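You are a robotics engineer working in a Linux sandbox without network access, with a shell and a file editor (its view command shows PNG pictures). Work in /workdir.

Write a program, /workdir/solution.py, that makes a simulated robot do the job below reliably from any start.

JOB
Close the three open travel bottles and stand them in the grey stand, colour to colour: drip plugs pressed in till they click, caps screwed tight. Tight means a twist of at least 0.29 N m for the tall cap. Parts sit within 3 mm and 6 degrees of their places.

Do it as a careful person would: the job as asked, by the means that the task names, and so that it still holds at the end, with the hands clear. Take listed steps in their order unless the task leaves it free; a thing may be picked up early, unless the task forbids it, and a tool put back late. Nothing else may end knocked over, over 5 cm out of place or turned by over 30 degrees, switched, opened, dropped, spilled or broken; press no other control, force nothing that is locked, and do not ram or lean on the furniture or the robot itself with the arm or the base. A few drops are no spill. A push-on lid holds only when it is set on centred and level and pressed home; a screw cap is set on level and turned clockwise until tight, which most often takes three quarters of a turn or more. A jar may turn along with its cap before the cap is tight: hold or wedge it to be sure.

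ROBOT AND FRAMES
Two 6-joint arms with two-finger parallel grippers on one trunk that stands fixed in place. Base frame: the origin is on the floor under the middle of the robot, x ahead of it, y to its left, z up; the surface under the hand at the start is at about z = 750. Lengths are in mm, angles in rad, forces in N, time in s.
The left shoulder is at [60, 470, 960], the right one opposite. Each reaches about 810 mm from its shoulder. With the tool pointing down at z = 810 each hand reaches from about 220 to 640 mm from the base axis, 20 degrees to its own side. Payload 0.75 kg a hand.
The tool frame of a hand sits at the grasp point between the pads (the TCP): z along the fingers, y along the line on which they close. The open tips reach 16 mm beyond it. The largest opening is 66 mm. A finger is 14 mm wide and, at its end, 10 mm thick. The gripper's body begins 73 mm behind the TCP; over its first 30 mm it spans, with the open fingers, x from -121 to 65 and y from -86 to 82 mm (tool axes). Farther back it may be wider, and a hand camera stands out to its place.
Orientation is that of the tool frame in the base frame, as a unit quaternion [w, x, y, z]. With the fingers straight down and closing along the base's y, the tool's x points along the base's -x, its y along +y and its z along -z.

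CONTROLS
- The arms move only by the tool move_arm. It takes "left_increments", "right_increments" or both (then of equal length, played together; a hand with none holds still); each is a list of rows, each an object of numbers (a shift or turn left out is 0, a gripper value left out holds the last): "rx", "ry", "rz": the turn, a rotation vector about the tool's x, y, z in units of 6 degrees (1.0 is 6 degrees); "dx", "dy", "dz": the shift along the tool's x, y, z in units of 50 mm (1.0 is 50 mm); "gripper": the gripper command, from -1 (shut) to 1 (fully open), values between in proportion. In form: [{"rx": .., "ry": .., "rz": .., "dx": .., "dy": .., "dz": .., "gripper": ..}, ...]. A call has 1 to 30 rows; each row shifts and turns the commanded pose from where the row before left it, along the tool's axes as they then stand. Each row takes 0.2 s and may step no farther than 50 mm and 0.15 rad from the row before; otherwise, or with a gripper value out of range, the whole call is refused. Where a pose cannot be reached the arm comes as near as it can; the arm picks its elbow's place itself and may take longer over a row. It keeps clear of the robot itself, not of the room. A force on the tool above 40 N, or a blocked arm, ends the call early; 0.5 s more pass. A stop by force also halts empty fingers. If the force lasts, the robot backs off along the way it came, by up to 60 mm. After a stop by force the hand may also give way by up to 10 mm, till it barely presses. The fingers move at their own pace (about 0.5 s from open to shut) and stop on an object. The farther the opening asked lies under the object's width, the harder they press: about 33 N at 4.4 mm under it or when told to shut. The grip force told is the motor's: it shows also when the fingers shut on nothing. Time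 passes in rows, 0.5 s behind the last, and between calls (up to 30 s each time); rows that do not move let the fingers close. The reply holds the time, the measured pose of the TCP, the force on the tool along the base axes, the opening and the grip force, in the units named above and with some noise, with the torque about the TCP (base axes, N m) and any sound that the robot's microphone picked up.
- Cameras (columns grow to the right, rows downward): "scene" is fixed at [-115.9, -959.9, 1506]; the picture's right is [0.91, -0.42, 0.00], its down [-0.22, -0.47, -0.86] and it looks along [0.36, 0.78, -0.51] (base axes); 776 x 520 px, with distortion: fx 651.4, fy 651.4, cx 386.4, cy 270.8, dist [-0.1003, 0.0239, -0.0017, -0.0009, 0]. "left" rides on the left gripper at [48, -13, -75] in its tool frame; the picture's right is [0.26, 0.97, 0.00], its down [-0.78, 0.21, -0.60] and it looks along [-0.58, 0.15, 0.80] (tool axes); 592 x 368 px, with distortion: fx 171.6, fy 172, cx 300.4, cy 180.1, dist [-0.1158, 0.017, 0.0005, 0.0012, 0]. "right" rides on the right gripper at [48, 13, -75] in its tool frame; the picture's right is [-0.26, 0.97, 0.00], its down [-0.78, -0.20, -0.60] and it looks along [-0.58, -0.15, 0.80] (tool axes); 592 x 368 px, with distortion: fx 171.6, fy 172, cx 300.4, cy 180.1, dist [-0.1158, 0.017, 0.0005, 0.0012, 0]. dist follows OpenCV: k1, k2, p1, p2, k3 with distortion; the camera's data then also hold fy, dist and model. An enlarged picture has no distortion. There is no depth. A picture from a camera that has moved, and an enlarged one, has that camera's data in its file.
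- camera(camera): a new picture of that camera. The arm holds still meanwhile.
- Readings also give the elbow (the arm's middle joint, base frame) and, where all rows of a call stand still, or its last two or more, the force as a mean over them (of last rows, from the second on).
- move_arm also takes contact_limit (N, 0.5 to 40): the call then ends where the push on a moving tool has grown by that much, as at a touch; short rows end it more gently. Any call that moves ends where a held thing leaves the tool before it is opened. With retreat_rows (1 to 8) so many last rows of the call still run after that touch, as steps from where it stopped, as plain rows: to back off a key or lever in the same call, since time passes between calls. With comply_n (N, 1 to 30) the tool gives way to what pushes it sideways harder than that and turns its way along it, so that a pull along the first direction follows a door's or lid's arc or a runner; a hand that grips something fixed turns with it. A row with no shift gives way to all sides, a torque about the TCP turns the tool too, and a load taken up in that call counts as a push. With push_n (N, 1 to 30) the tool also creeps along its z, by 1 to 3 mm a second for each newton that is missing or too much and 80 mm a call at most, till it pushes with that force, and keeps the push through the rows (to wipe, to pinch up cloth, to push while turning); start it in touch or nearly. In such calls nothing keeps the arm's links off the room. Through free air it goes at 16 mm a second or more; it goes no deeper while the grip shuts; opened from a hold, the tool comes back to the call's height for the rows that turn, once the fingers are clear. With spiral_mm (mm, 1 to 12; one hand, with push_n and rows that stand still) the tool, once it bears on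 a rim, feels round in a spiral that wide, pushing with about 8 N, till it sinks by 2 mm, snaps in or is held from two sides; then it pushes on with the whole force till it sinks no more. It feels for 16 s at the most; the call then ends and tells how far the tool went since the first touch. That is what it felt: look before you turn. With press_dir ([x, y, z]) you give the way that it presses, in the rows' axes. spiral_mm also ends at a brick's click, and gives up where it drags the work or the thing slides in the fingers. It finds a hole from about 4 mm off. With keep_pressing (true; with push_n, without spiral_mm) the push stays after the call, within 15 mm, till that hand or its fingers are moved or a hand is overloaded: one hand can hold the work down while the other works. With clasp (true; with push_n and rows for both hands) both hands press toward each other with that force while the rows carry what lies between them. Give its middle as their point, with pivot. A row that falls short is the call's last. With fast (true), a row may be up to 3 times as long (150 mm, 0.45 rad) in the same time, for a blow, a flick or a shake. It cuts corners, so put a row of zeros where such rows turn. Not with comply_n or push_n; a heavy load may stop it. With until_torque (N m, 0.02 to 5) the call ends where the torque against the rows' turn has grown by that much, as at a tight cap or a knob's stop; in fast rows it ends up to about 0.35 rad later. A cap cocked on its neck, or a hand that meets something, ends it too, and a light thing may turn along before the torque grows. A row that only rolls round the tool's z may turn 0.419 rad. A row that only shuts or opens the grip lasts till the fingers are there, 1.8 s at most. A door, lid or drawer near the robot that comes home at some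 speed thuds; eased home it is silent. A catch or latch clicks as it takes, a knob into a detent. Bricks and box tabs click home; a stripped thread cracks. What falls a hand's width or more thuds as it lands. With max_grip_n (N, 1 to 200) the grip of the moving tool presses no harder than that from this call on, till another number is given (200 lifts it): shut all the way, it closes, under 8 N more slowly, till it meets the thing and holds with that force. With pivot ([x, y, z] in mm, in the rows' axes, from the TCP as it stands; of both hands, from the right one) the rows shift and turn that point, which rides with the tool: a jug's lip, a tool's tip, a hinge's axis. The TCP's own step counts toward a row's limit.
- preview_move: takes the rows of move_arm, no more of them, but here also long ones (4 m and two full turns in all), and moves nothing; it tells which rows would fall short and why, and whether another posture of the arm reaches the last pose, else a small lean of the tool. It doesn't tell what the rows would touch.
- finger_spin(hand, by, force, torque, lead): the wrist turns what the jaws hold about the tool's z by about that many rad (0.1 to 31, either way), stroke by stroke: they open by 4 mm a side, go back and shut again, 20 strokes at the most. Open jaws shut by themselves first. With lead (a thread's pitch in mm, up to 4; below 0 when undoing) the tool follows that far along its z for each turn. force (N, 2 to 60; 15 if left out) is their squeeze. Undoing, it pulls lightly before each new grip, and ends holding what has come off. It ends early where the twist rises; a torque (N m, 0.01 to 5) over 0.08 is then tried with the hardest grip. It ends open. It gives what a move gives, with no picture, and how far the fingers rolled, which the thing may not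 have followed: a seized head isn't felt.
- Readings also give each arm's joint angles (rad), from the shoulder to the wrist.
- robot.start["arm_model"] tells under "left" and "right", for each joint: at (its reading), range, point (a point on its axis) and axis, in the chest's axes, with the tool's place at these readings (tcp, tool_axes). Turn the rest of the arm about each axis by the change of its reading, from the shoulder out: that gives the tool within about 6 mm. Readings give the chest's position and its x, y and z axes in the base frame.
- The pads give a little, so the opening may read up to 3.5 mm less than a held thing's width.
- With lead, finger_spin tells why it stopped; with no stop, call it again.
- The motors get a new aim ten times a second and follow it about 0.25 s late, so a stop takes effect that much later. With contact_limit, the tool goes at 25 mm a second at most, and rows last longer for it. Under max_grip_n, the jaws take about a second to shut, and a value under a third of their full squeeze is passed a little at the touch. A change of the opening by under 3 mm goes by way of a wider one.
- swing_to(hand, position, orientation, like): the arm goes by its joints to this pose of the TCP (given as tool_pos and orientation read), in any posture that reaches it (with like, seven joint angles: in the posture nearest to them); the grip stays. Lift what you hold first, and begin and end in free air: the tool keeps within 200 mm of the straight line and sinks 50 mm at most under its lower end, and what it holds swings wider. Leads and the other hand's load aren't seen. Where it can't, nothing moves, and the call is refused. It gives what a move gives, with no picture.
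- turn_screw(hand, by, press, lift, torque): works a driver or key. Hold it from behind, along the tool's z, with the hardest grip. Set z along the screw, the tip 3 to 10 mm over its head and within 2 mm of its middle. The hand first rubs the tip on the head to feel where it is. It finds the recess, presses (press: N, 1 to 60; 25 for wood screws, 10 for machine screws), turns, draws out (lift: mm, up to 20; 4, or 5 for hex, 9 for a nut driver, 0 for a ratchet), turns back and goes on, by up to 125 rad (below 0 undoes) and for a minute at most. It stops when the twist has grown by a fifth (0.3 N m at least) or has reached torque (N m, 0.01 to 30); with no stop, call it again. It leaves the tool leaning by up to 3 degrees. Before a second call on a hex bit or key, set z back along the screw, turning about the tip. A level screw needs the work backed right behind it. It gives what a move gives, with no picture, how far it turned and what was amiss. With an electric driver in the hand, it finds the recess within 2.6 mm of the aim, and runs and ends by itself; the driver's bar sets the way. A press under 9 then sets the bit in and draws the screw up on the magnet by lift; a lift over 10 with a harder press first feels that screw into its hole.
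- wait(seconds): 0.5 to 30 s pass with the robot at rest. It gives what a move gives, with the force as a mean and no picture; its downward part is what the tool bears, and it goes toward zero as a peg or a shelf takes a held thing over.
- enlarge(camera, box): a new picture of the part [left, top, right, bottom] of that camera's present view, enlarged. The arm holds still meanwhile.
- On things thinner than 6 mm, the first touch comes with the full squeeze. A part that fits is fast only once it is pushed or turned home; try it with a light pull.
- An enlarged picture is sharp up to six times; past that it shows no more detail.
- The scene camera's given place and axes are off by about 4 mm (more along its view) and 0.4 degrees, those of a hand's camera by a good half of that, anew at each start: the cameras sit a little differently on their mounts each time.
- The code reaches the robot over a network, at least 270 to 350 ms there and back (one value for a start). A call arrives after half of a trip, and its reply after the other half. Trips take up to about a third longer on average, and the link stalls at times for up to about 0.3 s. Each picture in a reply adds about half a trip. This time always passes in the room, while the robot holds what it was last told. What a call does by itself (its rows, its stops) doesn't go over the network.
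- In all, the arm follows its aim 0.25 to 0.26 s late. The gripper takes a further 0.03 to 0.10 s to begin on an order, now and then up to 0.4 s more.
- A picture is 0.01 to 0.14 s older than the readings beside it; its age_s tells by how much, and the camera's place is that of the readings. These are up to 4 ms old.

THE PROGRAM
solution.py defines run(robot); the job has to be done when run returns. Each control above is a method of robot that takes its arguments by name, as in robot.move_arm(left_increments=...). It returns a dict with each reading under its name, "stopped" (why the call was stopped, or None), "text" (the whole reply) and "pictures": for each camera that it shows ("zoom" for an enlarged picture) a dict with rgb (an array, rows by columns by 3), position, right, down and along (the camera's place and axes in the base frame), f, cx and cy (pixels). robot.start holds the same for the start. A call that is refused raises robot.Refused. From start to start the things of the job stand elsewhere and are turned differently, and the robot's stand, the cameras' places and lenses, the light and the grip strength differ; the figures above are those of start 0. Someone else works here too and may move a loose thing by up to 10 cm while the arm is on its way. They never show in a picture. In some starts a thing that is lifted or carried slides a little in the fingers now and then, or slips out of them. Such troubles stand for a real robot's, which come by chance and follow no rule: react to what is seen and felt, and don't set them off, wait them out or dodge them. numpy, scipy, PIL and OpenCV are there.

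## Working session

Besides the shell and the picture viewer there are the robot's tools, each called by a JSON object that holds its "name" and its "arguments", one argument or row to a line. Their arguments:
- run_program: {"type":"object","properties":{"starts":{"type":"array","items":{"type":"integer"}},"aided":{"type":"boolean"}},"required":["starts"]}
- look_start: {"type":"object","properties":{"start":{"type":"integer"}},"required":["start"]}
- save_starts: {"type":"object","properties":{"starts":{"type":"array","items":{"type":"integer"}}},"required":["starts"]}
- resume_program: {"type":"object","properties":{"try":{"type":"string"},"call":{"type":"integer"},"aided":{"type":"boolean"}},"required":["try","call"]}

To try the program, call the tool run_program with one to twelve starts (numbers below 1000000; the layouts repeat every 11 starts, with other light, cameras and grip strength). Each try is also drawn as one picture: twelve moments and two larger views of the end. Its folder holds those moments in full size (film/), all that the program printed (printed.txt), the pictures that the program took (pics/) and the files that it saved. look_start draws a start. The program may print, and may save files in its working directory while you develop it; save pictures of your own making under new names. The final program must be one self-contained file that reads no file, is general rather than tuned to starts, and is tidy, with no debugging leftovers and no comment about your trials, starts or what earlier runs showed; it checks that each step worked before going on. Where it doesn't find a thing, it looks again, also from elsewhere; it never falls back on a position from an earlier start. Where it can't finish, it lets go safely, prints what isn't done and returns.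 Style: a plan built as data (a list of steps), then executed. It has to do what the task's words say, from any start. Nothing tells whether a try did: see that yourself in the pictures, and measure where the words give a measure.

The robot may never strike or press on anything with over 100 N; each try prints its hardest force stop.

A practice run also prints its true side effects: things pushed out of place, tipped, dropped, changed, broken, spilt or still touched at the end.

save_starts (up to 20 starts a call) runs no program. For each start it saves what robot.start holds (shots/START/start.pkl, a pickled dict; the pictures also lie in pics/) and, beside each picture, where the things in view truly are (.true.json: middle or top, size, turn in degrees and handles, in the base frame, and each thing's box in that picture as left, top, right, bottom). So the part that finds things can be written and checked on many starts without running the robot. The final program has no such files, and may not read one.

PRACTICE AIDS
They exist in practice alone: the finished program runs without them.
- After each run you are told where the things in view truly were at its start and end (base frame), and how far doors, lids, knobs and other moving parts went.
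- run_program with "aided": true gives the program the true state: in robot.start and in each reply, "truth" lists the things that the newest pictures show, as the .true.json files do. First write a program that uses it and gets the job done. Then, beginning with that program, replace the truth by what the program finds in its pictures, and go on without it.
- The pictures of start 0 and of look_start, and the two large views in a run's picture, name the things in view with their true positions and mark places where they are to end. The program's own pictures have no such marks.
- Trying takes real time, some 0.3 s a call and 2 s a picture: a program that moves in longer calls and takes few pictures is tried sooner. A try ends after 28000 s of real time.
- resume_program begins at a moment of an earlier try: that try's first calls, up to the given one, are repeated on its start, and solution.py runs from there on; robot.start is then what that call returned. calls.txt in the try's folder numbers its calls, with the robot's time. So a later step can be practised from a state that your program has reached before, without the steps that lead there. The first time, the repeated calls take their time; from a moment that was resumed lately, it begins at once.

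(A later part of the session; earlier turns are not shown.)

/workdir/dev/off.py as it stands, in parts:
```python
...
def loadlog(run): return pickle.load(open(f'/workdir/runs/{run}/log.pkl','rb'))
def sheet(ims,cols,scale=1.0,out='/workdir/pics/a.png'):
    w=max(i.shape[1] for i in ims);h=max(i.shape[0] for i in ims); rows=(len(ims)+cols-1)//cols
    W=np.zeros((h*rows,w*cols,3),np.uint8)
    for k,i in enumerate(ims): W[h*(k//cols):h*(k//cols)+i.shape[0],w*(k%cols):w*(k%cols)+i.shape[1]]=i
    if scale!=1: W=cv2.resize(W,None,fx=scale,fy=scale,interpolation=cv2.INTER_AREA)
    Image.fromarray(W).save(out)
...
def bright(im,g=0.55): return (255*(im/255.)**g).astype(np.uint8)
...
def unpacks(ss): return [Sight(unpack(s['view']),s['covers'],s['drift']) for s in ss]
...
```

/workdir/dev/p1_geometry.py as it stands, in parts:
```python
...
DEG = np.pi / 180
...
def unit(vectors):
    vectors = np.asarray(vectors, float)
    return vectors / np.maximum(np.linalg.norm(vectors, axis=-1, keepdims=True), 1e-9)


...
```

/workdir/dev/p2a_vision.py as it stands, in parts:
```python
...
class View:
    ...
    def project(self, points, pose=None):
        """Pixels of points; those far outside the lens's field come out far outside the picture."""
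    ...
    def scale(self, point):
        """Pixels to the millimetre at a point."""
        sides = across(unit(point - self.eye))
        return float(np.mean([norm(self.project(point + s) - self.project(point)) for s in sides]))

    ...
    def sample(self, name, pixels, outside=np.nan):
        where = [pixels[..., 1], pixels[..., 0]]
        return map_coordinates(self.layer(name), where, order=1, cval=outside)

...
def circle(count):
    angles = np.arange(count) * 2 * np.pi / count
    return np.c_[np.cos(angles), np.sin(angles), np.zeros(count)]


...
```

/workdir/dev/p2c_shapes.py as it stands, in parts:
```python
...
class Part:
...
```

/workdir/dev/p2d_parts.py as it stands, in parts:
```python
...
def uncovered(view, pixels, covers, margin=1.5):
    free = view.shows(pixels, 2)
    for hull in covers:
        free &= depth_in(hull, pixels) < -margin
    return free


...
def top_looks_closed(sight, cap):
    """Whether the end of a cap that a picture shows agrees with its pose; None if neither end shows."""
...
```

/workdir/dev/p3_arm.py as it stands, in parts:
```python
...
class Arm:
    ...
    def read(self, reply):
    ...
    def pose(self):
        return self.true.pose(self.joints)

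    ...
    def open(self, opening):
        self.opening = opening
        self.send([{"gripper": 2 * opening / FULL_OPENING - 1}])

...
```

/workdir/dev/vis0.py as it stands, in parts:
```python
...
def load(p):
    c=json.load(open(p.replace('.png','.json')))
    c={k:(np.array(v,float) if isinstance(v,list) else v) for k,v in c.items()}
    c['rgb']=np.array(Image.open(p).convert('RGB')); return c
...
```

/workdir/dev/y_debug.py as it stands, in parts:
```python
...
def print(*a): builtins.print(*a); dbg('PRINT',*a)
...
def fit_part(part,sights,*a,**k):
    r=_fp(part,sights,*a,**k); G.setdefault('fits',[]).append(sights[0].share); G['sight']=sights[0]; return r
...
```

```bash
cd /workdir/runs; n=$(grep -n "STEP set the green cap" 015_start42/debug.txt | cut -d: -f1); tail -n +$n 015_start42/debug.txt | grep -v " go \|swing\|  rec " | cut -c1-260 | head -60
```

```text
[641 1016] STEP set the green cap on its bottle
[644 1016] PLAN toward_seat the green cap right g135f lean 45 hd -7 c 0.5+0.1 to [ 399.6 -222.6  764.5] g135 sweep 0 []
[651 1043]   fit r 0.95 d [-0.1  1.5 -1.5] the green cap at [ 472.9 -269.4  765. ] tilt 179.2 az -9 | err [-1.4 -2.  -1. ] tilt 0 yaw 164
[654 1047]   fit r 0.82 d [0.1 0.  0.4] the green cap at [ 473.  -269.4  765.4] tilt 179.0 az -11 | err [-1.4 -1.9 -0.6] tilt 0 yaw 164
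[657 1052]     shut r 27.1 33.2
[660 1060] PRINT Setback while trying to set the green cap on its bottle: the right arm has no clear way
[664 1065]   load 0.82/1 dfoot [-1.2  0.5 -0.1] dtilt 0.9 w 27.1 the green cap at [ 473.9 -270.   809.8] tilt 178.9 az -153 | err [-1.5 -1.6 -1.2] tilt 2 yaw 163
[670 1075]   fit r 0.96 d [ 0.8  0.1 -1.4] the green cap at [ 475.3 -268.8  765.3] tilt 178.8 az -8 | err [-1.  -1.4 -0.7] tilt 0 yaw 163
[676 1082] PLAN toward_seat the green cap right g135f lean 46 hd -8 c 1.1+0.7 to [ 399.6 -222.6  764.5] g135 sweep 0 []
[680 1098]   fit r 0.95 d [ 0.1 -0.1 -1.5] the green cap at [ 475.4 -268.9  765.2] tilt 178.9 az -14 | err [-1.  -1.4 -0.8] tilt 0 yaw 163
[682 1100]   fit r 0.79 d [0.  0.  0.2] the green cap at [ 475.4 -268.8  765.4] tilt 179.0 az -17 | err [-0.9 -1.4 -0.6] tilt 0 yaw 163
[685 1105]     shut r 27.6 32.7
[687 1110] PRINT Setback while trying to set the green cap on its bottle: the right arm has no clear way
[691 1116]   load 0.91/1 dfoot [-0.5  0.4 -0.5] dtilt 0.5 w 27.5 the green cap at [ 475.2 -268.2  807.6] tilt 179.5 az -30 | err [-1.1 -1.8 -1.4] tilt 0 yaw 163
[697 1126]   fit r 0.93 d [ 1.  -1.  -1.4] the green cap at [ 476.5 -269.8  765.3] tilt 179.1 az -11 | err [-0.9 -1.3 -0.7] tilt 0 yaw 163
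[703 1133] PLAN toward_seat the green cap right g135f lean 45 hd -85 c 1.7+1.3 to [ 399.6 -222.6  764.5] g135 sweep 0 []
[705 1147]   fit r 0.91 d [ 0.3  0.5 -1.3] the green cap at [ 476.8 -269.3  765.3] tilt 178.9 az -95 | err [-0.6 -0.8 -0.7] tilt 0 yaw 163
[707 1150]   fit r 0.93 d [0.  0.5 0.3] the green cap at [ 476.8 -268.8  765.6] tilt 178.7 az -93 | err [-0.5 -0.3 -0.4] tilt 0 yaw 163
[710 1154]     shut r 27.2 33.4
[713 1161]   load 0.94/1 dfoot [-0.4  0.4  1.3] dtilt 2.6 w 27.2 the green cap at [ 382.4 -222.1  806.4] tilt 87.3 az 168 | err [-1.1 -1.9 -0.6] tilt 92 yaw -101
[719 1170]   fit r 0.92 d [-2.5 -9.1 -0.6] the green cap at [ 379.7 -231.   763.6] tilt 92.1 az 169 | err [-1.7 -0.7 -0.4] tilt 89 yaw -101
[719 1170] PLAN toward_seat the green cap right g45f lean 47 hd -11 c 1.0+0.3 to [393.4 -20.3 843. ] g45 sweep 0 []
[721 1177]   fit r 0.76 d [-0.7  0.1 -0.9] the green cap at [ 379.  -230.9  763.7] tilt 89.6 az 169 | err [-2.4 -0.6 -0.3] tilt 89 yaw -101
[723 1180]   fit r 0.71 d [ 0.1 -0.5 -0.4] the green cap at [ 379.1 -231.4  763.3] tilt 89.7 az 169 | err [-2.3 -1.1 -0.7] tilt 89 yaw -101
[726 1184]     shut r 27.1 32.9
[731 1195]   load 0.84/2 dfoot [-3.5 -0.1  4.3] dtilt 2.5 w 27.1 the green cap at [378.3   6.3 894.9] tilt 3.3 az 139 | err [-2.5 -1.4 -5.1] tilt 179 yaw -150
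[732 1195]   fit r 1.00 d [0.8 0.8 0.1] the green plug at [394.3 -19.5 857.6] tilt 0.0 az -31 | err [-1.5 -1.2 -0.4] tilt 0 yaw -50
[732 1195]   seat [394.3 -19.5 843. ] stand [393.9  40.7] 89.9
[747 1219]    line_up -> rise 21.4 F [6.2 5.4 2.9] off [-0.3  1.1]
[748 1220]    sink -> rise 21.3 F [-5.  -4.9 10.6] off [2.5 2.9]
[755 1230]   load 0.77/7 dfoot [ 0.   0.  -0.2] dtilt 0.2 w 27.1 the green cap at [377.4   5.1 891.3] tilt 3.2 az 138 | err [-3.5 -1.7 -4.7] tilt 179 yaw -150
[756 1230]   fit r 1.00 d [0.7 1.7 0.1] the green plug at [394.1 -18.6 857.6] tilt 0.1 az -18 | err [-1.7 -1.3 -0.4] tilt 0 yaw -50
[756 1230]   seat [394.1 -18.6 843. ] stand [393.9  40.7] 89.9
[771 1254]    line_up -> rise 21.6 F [-4.6 -2.9  6.7] off [1.1 1.4]
[772 1255]    sink -> rise 21.8 F [-5.2 -5.3 11.6] off [3.1 3.6]
[778 1264]   load 0.80/7 dfoot [ 0.   0.1 -0.1] dtilt 0.2 w 27.1 the green cap at [377.5   5.8 890.2] tilt 3.2 az 134 | err [-3.3 -0.9 -4.8] tilt 179 yaw -151
[779 1264]   fit r 1.00 d [0.9 1.7 0.1] the green plug at [394.3 -18.5 857.6] tilt 0.1 az -35 | err [-1.5 -1.3 -0.4] tilt 0 yaw -49
[779 1264]   seat [394.3 -18.5 843. ] stand [393.9  40.7] 89.9
[794 1287]    line_up -> rise 21.6 F [-6.2 -5.5  6.9] off [1.5 1.4]
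[795 1289]    sink -> rise 21.5 F [-5.3 -5.1 10.6] off [2.  2.5]
[801 1297]   load 0.81/1 dfoot [0.  0.1 0.1] dtilt 0.2 w 27.1 the green cap at [377.5   5.5 892.8] tilt 2.8 az 145 | err [-3.4 -1.2 -5.2] tilt 179 yaw -150
[802 1297]   fit r 1.00 d [1.1 1.9 0.1] the green plug at [394.5 -18.3 857.6] tilt 0.1 az 3 | err [-1.3 -2.  -0.4] tilt 0 yaw -48
[802 1297]   seat [394.5 -18.3 843. ] stand [393.9  40.7] 89.9
[817 1320]    line_up -> rise 21.5 F [-1.4 -0.4  7.4] off [0.8 1.3]
[818 1322]    sink -> rise 21.6 F [-6.1 -5.7 11.6] off [2.  3.1]
[825 1331]   load 0.84/1 dfoot [-0.1  0.   0.1] dtilt 0.2 w 27.1 the green cap at [376.3   6.1 888.7] tilt 3.1 az 141 | err [-2.5 -1.6 -5.3] tilt 179 yaw -150
[826 1331]   fit r 1.00 d [0.9 2.1 0.1] the green plug at [394.3 -18.2 857.6] tilt 0.1 az -27 | err [-1.5 -1.9 -0.4] tilt 0 yaw -48
[826 1331]   seat [394.3 -18.2 843. ] stand [393.9  40.7] 89.9
[841 1354]    line_up -> rise 21.1 F [-1.6 -0.9  5.9] off [0.9 0.6]
[842 1356]    sink -> rise 21.3 F [-1.3 -2.8 10.1] off [2.1 2.1]
[848 1364]   load 0.82/1 dfoot [-0. -0.  0.] dtilt 0.0 w 27.1 the green cap at [376.6   7.1 888.6] tilt 2.8 az 139 | err [-3.2 -0.6 -4.4] tilt 179 yaw -150
[849 1364]   fit r 1.00 d [0.9 2.2 0.1] the green plug at [394.3 -18.1 857.6] tilt 0.1 az -64 | err [-1.5 -1.8 -0.4] tilt 0 yaw -48
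[849 1364]   seat [394.3 -18.1 843. ] stand [393.9  40.7] 89.9
[864 1387]    line_up -> rise 21.2 F [ 4.4  2.7 11.3] off [0.4 1.9]
[865 1388]    sink -> rise 21.0 F [ 2.2  1.2 14.1] off [1.1 3. ]
[871 1397]   load 0.80/7 dfoot [ 0.   0.1 -0.1] dtilt 0.1 w 27.1 the green cap at [377.6   5.7 892. ] tilt 3.3 az 141 | err [-3.3 -1.  -5. ] tilt 179 yaw -150
[872 1397]   fit r 1.00 d [1.  2.4 0.1] the green plug at [394.4 -17.9 857.6] tilt 0.1 az -23 | err [-1.4 -1.6 -0.4] tilt 0 yaw -47
[872 1397]   seat [394.4 -17.9 843. ] stand [393.9  40.7] 89.9
[887 1420]    line_up -> rise 21.9 F [7.  4.3 3. ] off [0.9 1.2]
[888 1422]    sink -> rise 21.8 F [-6.2 -6.4 11.2] off [1.6 3.7]
```

```bash
cd /workdir/dev; cat > i1.py <<'EOF'
from off import *
import os
out=[]
for run in sorted(os.listdir('../runs')):
    if run[:3] not in('013','014','015') : continue
    L=loadlog(run)
    for e in L:
        if e['tag']=='rec' and e['kind']=='cap' and e['score']>0.55:
            out.append(dict(run=run,tag='rec',part=('cap',e['colour'],e['pose']),sights=e['sights'],truth=e['truth']))
        elif e['tag'] in('fit','load') and e['seen'] and e['seen'][0]=='cap':
            out.append(dict(run=run,tag=e['tag'],part=e['seen'],sights=[e['sight']],truth=e['truth']))
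pickle.dump(out,open('caps.pkl','wb')); print(len(out),Counter(o['tag'] for o in out))
EOF
python3 i1.py; cat > i2.py <<'EOF'
from off import *
D=pickle.load(open('caps.pkl','rb')); ims=[]
for o in D:
    if not ((o['run']=='015_start26' and o['part'][1]=='green' and o['sights'][0]['view']['call']<226) or (o['run']=='015_start42' and o['part'][1]=='green' and o['sights'][0]['view']['call']<655)): continue
    ss=unpacks(o['sights']); p=Part(*o['part'])
    p=fit_part(p,ss,[2,2,2,.05,.05,.05],(2,1.2,1))
    for s in ss:
        v=s.view; c=v.project(p.middle,s.fitted_pose); h=int(v.scale(p.middle)*30)
        im=cv2.getRectSubPix(np.ascontiguousarray(bright(v.raw,.75)),(2*h,2*h),tuple(map(float,c))); im=cv2.resize(im,(290,290))
        cv2.putText(im,f"{o['run'][-2:]} {v.d['call']} {top_looks_closed(s,p)} f{unit(v.eye-p.middle)@p.axis:.2f} s{v.scale(p.middle):.1f}",(3,16),0,0.55,(255,255,255),1); ims.append(im)
sheet(ims,4)
EOF
python3 i2.py
```

```text
725 Counter({'fit': 458, 'load': 193, 'rec': 74})
```

View /workdir/pics/a.png

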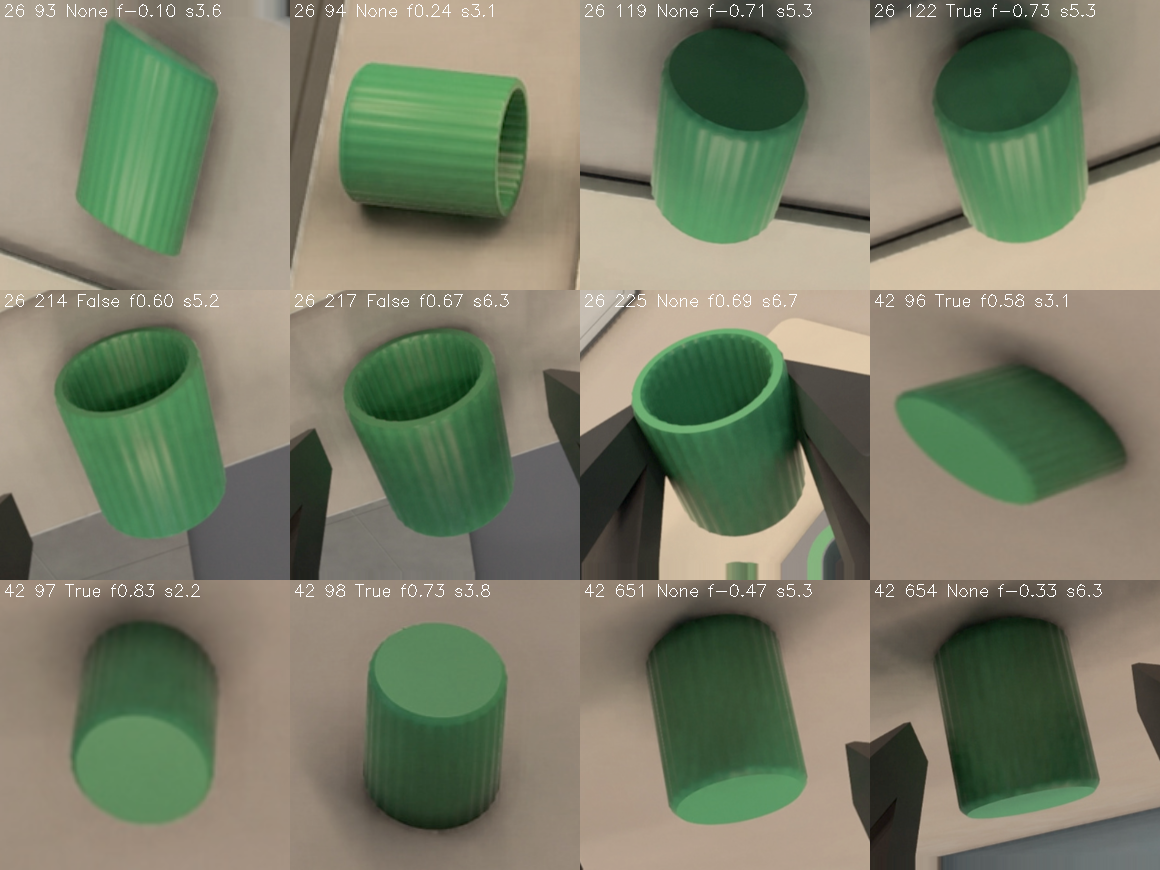

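```bash
cd /workdir/dev; grep -n "green cap" ../runs/015_start42/debug.txt | head -8 | cut -c1-200; sed -n 1,110p p2a_vision.py
```

```text
25:[98 156]   rec [ 473.2 -271.   765. ] 0.92 n=3 the green cap at [ 473.  -270.9  764.7] tilt 0.4 az 99 | err [-0.2 -1.8 -1.3] tilt 0 yaw 164
26:[101 156]   rec [552.6 302.2 765. ] 0.27 n=3 the green cap at [555.8 304.6 769.8] tilt 20.3 az 63 | err [ 95.2 222.4  -2.2] tilt 0 yaw 12
36:[109 191]    found the green cap at [ 473.  -270.9  766.5] tilt 179.6 az -81 | err [-0.2 -1.8  0.5] tilt 0 yaw 164
543:[641 1016] STEP set the green cap on its bottle
544:[644 1016] PLAN toward_seat the green cap right g135f lean 45 hd -7 c 0.5+0.1 to [ 399.6 -222.6  764.5] g135 sweep 0 []
550:[651 1043]   fit r 0.95 d [-0.1  1.5 -1.5] the green cap at [ 472.9 -269.4  765. ] tilt 179.2 az -9 | err [-1.4 -2.  -1. ] tilt 0 yaw 164
553:[654 1047]   fit r 0.82 d [0.1 0.  0.4] the green cap at [ 473.  -269.4  765.4] tilt 179.0 az -11 | err [-1.4 -1.9 -0.6] tilt 0 yaw 164
560:[659 1058]      swing r REFUSED 38 d 1.67 [ 468.4 -200.4  826.9] the green cap


# ---------------------------------------------------------------- pictures

TINT_WEIGHTS = {"blue": (-1.0, 0.0, 1.0), "pink": (1.0, -2.0, 1.0), "green": (-1.0, 2.0, -1.0)}
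TINT_LEVEL = {"blue": 0.09, "pink": 0.09, "green": 0.15}


class View:
    """A picture with its lens, the camera pose that came with it and the corrected pose."""

    def __init__(self, picture):
        self.rgb = cv2.GaussianBlur(np.asarray(picture["rgb"], np.float32), (0, 0), 0.7)
        self.size = np.array(self.rgb.shape[1::-1], float)
        self.focal = np.array([picture["f"], picture.get("fy", picture["f"])], float)
        self.middle = np.array([picture["cx"], picture["cy"]], float)
        self.dist = np.array(picture.get("dist", np.zeros(5)), float)
        axes = np.array([picture["right"], picture["down"], picture["along"]], float).T
        self.told = frame(Rotation.from_matrix(axes).as_matrix(), picture["position"])
        self.pose = self.told
        self.tool = None
        self.layers = {channel: self.rgb[..., channel] for channel in range(3)}

    @property
    def eye(self):
        return self.pose[:3, 3]

    def project(self, points, pose=None):
        """Pixels of points; those far outside the lens's field come out far outside the picture."""
        pose = self.pose if pose is None else pose
        local = (np.asarray(points) - pose[:3, 3]) @ pose[:3, :3]
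        depth = np.maximum(local[..., 2], 1.0)
        x, y = local[..., 0] / depth, local[..., 1] / depth
        if self.dist.any():
            k1, k2, p1, p2, k3 = self.dist
            r2 = np.minimum(x * x + y * y, 7.0)
            gain = 1 + r2 * (k1 + r2 * (k2 + r2 * k3))
            xy = np.clip(x * y, -4, 4)
            x, y = (x * gain + 2 * p1 * xy + p2 * (r2 + 2 * np.minimum(x * x, r2)),
                    y * gain + 2 * p2 * xy + p1 * (r2 + 2 * np.minimum(y * y, r2)))
        return np.stack([x, y], -1) * self.focal + self.middle

    def rays(self, pixels):
        plain = (np.asarray(pixels, float) - self.middle) / self.focal
        if self.dist.any():
            criteria = (cv2.TERM_CRITERIA_COUNT, 30, 0)
            plain = cv2.undistortPointsIter(plain.reshape(-1, 1, 2), np.eye(3), self.dist,
                                            None, None, criteria).reshape(plain.shape)
        return unit(np.concatenate([plain, np.ones_like(plain[..., :1])], -1) @ self.pose[:3, :3].T)

    def on_level(self, pixels, height):
        rays = self.rays(pixels)
        return self.eye + rays * ((height - self.eye[2]) / np.minimum(rays[..., 2:], -1e-3))

    def shows(self, pixels, margin=0.0):
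        return ((pixels >= margin) & (pixels <= self.size - 1 - margin)).all(-1)

    def scale(self, point):
        """Pixels to the millimetre at a point."""
        sides = across(unit(point - self.eye))
        return float(np.mean([norm(self.project(point + s) - self.project(point)) for s in sides]))

    def layer(self, name):
        """A channel by its number, a colour's strength regardless of shade, or the "light"."""
        if name not in self.layers:
            total = self.rgb.sum(-1)
            self.layers[name] = (total / 3 if name == "light"
                                 else self.rgb @ np.float32(TINT_WEIGHTS[name]) / (total + 40))
        return self.layers[name]

    def mask(self, colour):
        return self.layer(colour) > TINT_LEVEL[colour]

    def sample(self, name, pixels, outside=np.nan):
        where = [pixels[..., 1], pixels[..., 0]]
        return map_coordinates(self.layer(name), where, order=1, cval=outside)

    def is_black(self, pixels):
        """Where the picture shows the robot's own black parts."""
        tint = np.max([self.sample(c, pixels, 0) / TINT_LEVEL[c] for c in COLOURS], 0)
        return (self.sample("light", pixels, 0) < 42) & (tint < 1)


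def profiles(view, name, pixels, normals, span):
    steps = np.arange(-span - 1.5, span + 1.6, 0.5)
    return steps, view.sample(name, pixels[:, None] + steps[:, None] * normals[:, None])


def peaks(steps, response):
    """The sub-pixel place and the height of each row's greatest value."""
    response = np.nan_to_num(response, nan=-1.0)
    rows = np.arange(len(response))
    best = np.clip(response.argmax(1), 1, response.shape[1] - 2)
    before, top, after = (response[rows, best + k] for k in (-1, 0, 1))
    fine = np.clip((before - after) / (2 * np.minimum(before - 2 * top + after, -1e-6)), -1, 1)
    return steps[best] + fine * 0.5, top


def colour_edges(view, colour, pixels, normals, span):
    """Where a colour ends along outward normals, and which of these edges are usable."""
    steps, values = profiles(view, colour, pixels, normals, span)
    offset, fall = peaks(steps[3:-3], values[:, :-6] - values[:, 6:])
    edges = pixels + normals * offset[:, None]
    inside = view.sample(colour, edges - 2 * normals, 0) > 0.8 * TINT_LEVEL[colour]
    return edges, (fall > 0.45 * TINT_LEVEL[colour]) & inside


def sharp_edges(view, pixels, normals, span):
    """Where the picture changes most along the normals, and whether that stands out."""
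    steps = np.arange(-span - 1.5, span + 1.6, 0.5)
```

```bash
cd /workdir/dev; cat > i3.py <<'EOF'
from off import *
D=pickle.load(open('caps.pkl','rb')); R=[]
for o in D:
    ss=unpacks(o['sights']); p=Part(*o['part'])
    if o['tag']=='rec': p=fit_part(p,ss,[2,2,2,.05,.05,.05],(2,1.2,1))
    for s in ss:
        v=s.view; pose=s.fitted_pose if o['tag']=='rec' else v.pose
        facing=unit(v.eye-p.middle)@p.axis; end=p.middle+p.axis*np.sign(facing)*p.length/2
        f=abs(unit(v.eye-end)@p.axis)*((v.eye-end)@p.axis*facing>0)
        if f<0.25: continue
        g=np.arange(-16,16.1,0.5); X,Y=np.meshgrid(g,g); P=end+X[...,None]*p.pose[:3,0]+Y[...,None]*p.pose[:3,1]
        px=v.project(P,pose); free=uncovered(v,px.reshape(-1,2),s.covers).reshape(X.shape)
        rgb=np.stack([v.sample(c,px,0) for c in range(3)],-1)
        R.append(dict(run=o['run'],colour=p.colour,call=v.d['call'],tag=o['tag'],f=f,facing=facing,scale=v.scale(end),rgb=rgb.astype(np.uint8),free=free,tilt=p.tilt/DEG,share=s.share))
pickle.dump(R,open('ends.pkl','wb')); print(len(R))
EOF
python3 i3.py; cat > i4.py <<'EOF'
from off import *
R=pickle.load(open('ends.pkl','rb'))
g=np.arange(-16,16.1,0.5); X,Y=np.meshgrid(g,g); r=np.hypot(X,Y)
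for e in R:
    m=(r<10)&e['free']; e['u']=None
    if m.sum()<0.8*(r<10).sum() or e['f']<0.33: continue
    L=e['rgb'].astype(np.float32).mean(-1)
    w=cv2.GaussianBlur(np.float32(m),(0,0),1.6); Ls=cv2.GaussianBlur(L*np.float32(m),(0,0),1.6)/np.maximum(w,1e-3)
    y=np.log(Ls[m]+15); A=np.c_[X[m],Y[m],np.ones(m.sum())]
    e['u']=np.std(y-A@np.linalg.lstsq(A,y,rcond=None)[0]); e['u0']=np.std(y); e['L']=L[m].mean()
Q=sorted([e for e in R if e['u'] is not None],key=lambda e:e['u'])
print(len(Q),np.percentile([e['u'] for e in Q],[10,50,60,70,75,80,85,90,95]).round(3))
sel=[e for e in Q if e['u']>0.011]; print(len(sel)); sel=sel[:96]+sel[96::max(1,len(sel[96:])//24)][:24]
ims=[]
for e in sel:
    im=cv2.resize(bright(e['rgb'],.7),(110,110)); cv2.putText(im,f"{e['u']*1000:.0f} {e['u0']*1000:.0f} f{e['f']*10:.0f}",(2,12),0,0.42,(255,255,255),1); cv2.putText(im,f"{e['run'][-2:]} {e['call']} {e['tag'][0]}",(2,106),0,0.4,(255,255,0),1); ims.append(im)
sheet(ims,12)
EOF
python3 i4.py
```

```text
770
730 [0.   0.01 0.01 0.02 0.02 0.03 0.03 0.04 0.08]
394
```

View /workdir/pics/a.png

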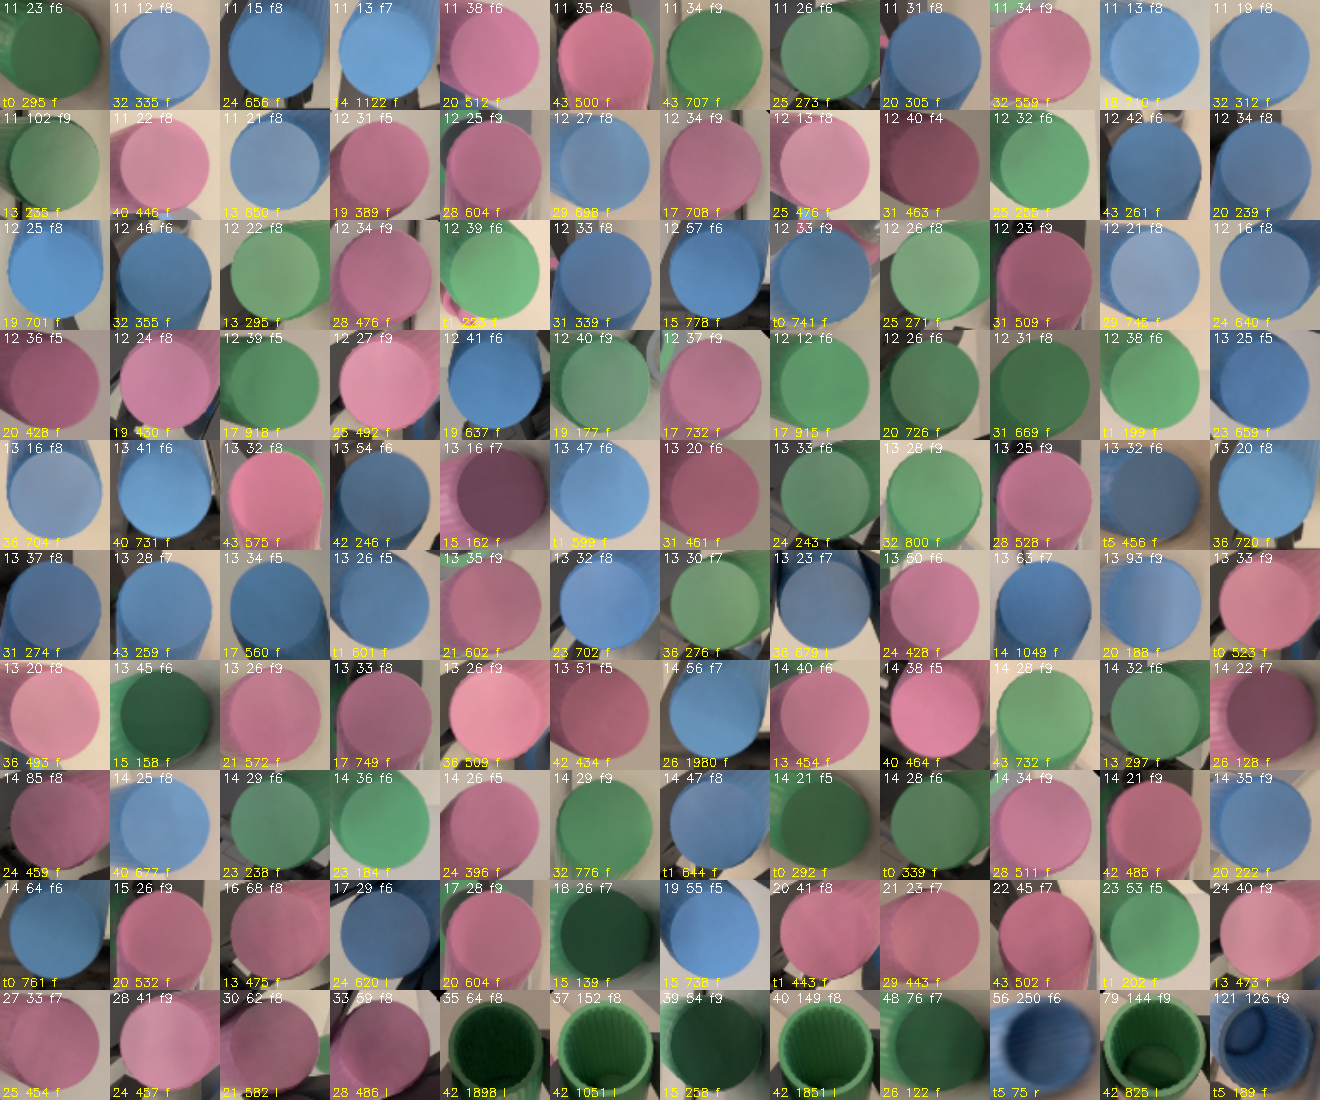

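```bash
cd /workdir/dev; cat > i5.py <<'EOF'
from off import *
R=pickle.load(open('ends.pkl','rb'))
C=circle(48)[:,:2]
def ring(im,r): p=(C*r+16)*2; return map_coordinates(im,[p[:,1],p[:,0]],order=1)
Q=[]
for e in R:
    if e['f']<0.3: continue
    L=np.log(e['rgb'].astype(np.float32).mean(-1)+15); ok=(ring(e['free']*1.,12.6)>.9)&(ring(e['free']*1.,10.6)>.9)
    if ok.mean()<0.6: continue
    a,b,c=ring(L,12.6),ring(L,10.8),ring(L,9.0)
    e['v']=np.median((abs(a-b)-abs(b-c))[ok]); e['w']=np.median(abs(a-b)[ok]); e['s']=np.median((a-b)[ok]); Q.append(e)
Q.sort(key=lambda e:e['w'])
print(len(Q),(np.percentile([e['w'] for e in Q],[10,50,60,70,75,80,85,90,95])*1000).round())
sel=Q[-150:-30]
ims=[]
for e in sel:
    im=cv2.resize(bright(e['rgb'],.7),(110,110)); cv2.putText(im,f"{e['w']*1000:.0f} {e['v']*1000:.0f} {e['s']*1000:.0f}",(2,12),0,0.42,(255,255,255),1); cv2.putText(im,f"{e['run'][-2:]} {e['call']} f{e['f']*10:.0f} s{e['scale']:.0f}",(2,106),0,0.38,(255,255,0),1); ims.append(im)
sheet(ims,12)
EOF
python3 i5.py
```

```text
754 [  6.  14.  17.  22.  24.  29.  45. 247. 411.]
```

View /workdir/pics/a.png

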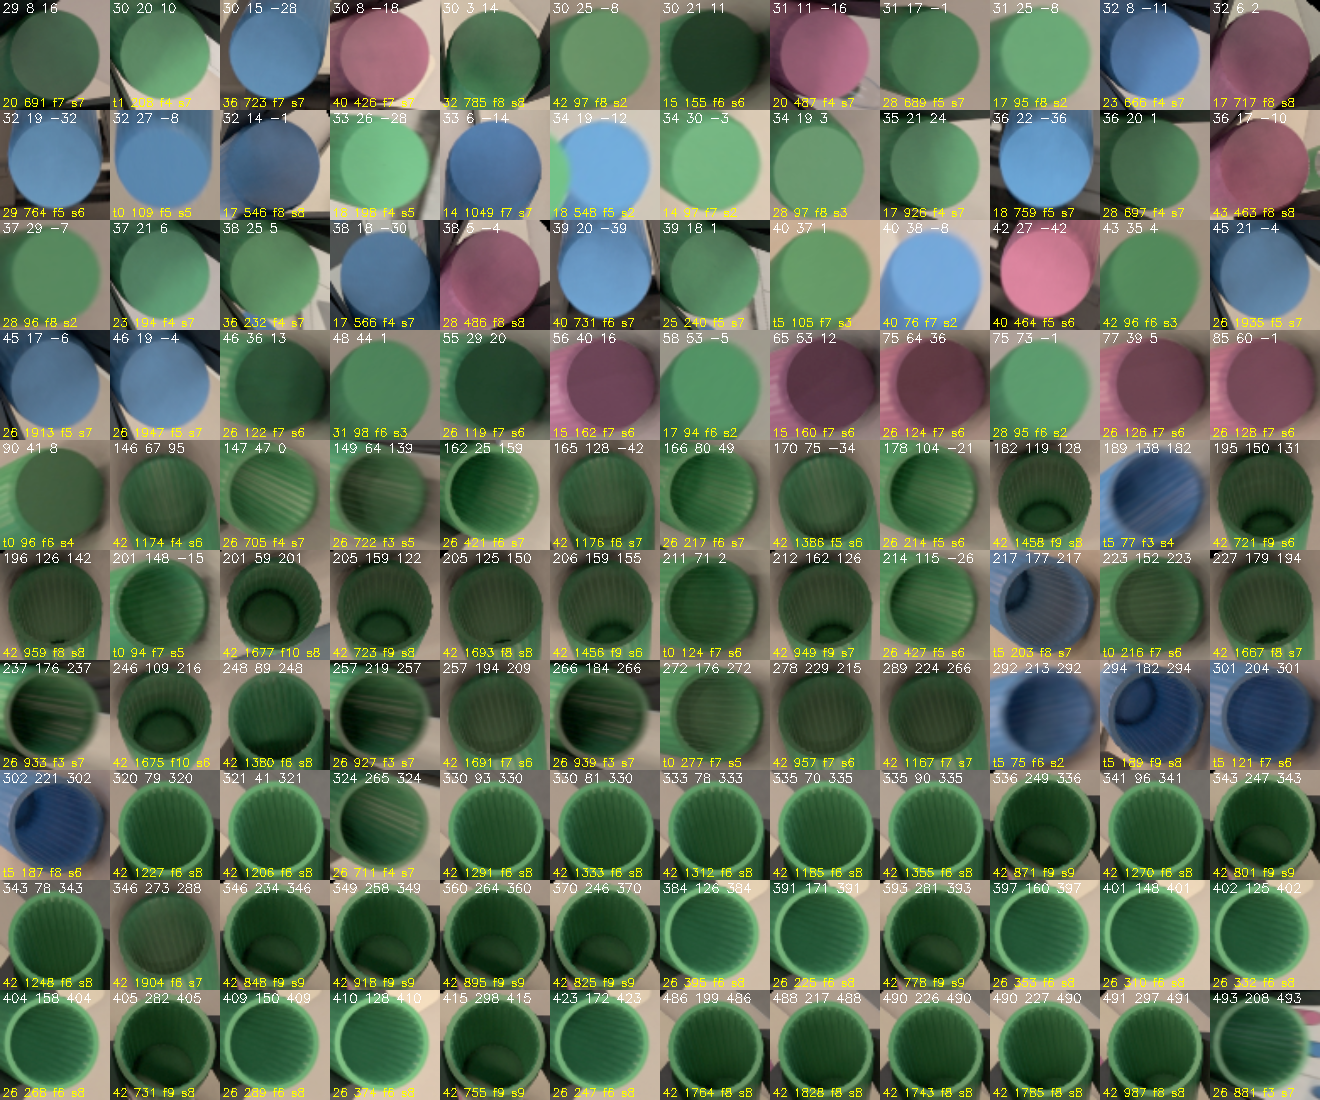

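```bash
cd /workdir/dev; cat > i6.py <<'EOF'
exec(open('i5.py').read().split("Q.sort")[0])
def ring2(im,r,s): p=(C*r+16+s)*2; return map_coordinates(im,[p[:,1],p[:,0]],order=1)
for d,ro,ri in((0,12.6,10.8),(0.5,12.6,10.8),(0.9,12.6,10.8),(0,12.3,10.5),(0.5,12.3,10.5),(0.5,12.6,10.0),(0.9,12.6,10.0),(0,12.0,10.0),(0.5,12.0,10.0)):
    W=[]
    for e in Q:
        L=np.log(e['rgb'].astype(np.float32).mean(-1)+15); ok=(ring(e['free']*1.,12.6)>.9)&(ring(e['free']*1.,10.6)>.9)
        W.append(min(np.median(abs(ring2(L,ro,s)-ring2(L,ri,s))[ok]) for s in np.r_[circle(8)[:,:2]*d,[[0,0]]]))
    W=np.array(W)*1000; op=np.array([e['w']>0.12 for e in Q]); f=np.array([e['f'] for e in Q])
    print(d,ro,ri,'closed',np.sort(W[~op])[-6:].round(),'open',np.sort(W[op])[:6].round(),'| f>.45',np.sort(W[~op&(f>.45)])[-3:].round(),np.sort(W[op&(f>.45)])[:3].round())
EOF
python3 i6.py
```

```text
0 12.6 10.8 closed [65. 75. 75. 77. 85. 90.] open [146. 147. 149. 162. 165. 166.] | f>.45 [77. 85. 90.] [162. 165. 166.]
0.5 12.6 10.8 closed [52. 54. 54. 56. 61. 74.] open [102. 104. 110. 116. 117. 118.] | f>.45 [56. 61. 74.] [104. 116. 117.]
0.9 12.6 10.8 closed [42. 43. 44. 49. 51. 59.] open [ 93. 105. 117. 118. 123. 124.] | f>.45 [49. 51. 59.] [ 93. 105. 117.]
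0 12.3 10.5 closed [42. 43. 43. 45. 49. 70.] open [ 95. 103. 126. 130. 137. 145.] | f>.45 [45. 49. 70.] [ 95. 103. 126.]
0.5 12.3 10.5 closed [31. 33. 34. 38. 39. 42.] open [ 78.  87. 107. 108. 109. 109.] | f>.45 [38. 39. 42.] [ 78.  87. 108.]
0.5 12.6 10.0 closed [54. 58. 59. 61. 64. 79.] open [112. 128. 141. 145. 147. 149.] | f>.45 [61. 64. 79.] [112. 128. 145.]
0.9 12.6 10.0 closed [50. 53. 55. 57. 60. 65.] open [117. 127. 127. 129. 131. 134.] | f>.45 [57. 60. 65.] [117. 127. 134.]
0 12.0 10.0 closed [32. 33. 33. 34. 34. 35.] open [ 75.  87. 102. 111. 126. 127.] | f>.45 [34. 34. 35.] [ 75.  87. 102.]
0.5 12.0 10.0 closed [25. 26. 26. 28. 30. 30.] open [58. 66. 80. 81. 89. 94.] | f>.45 [28. 30. 30.] [58. 66. 81.]
```

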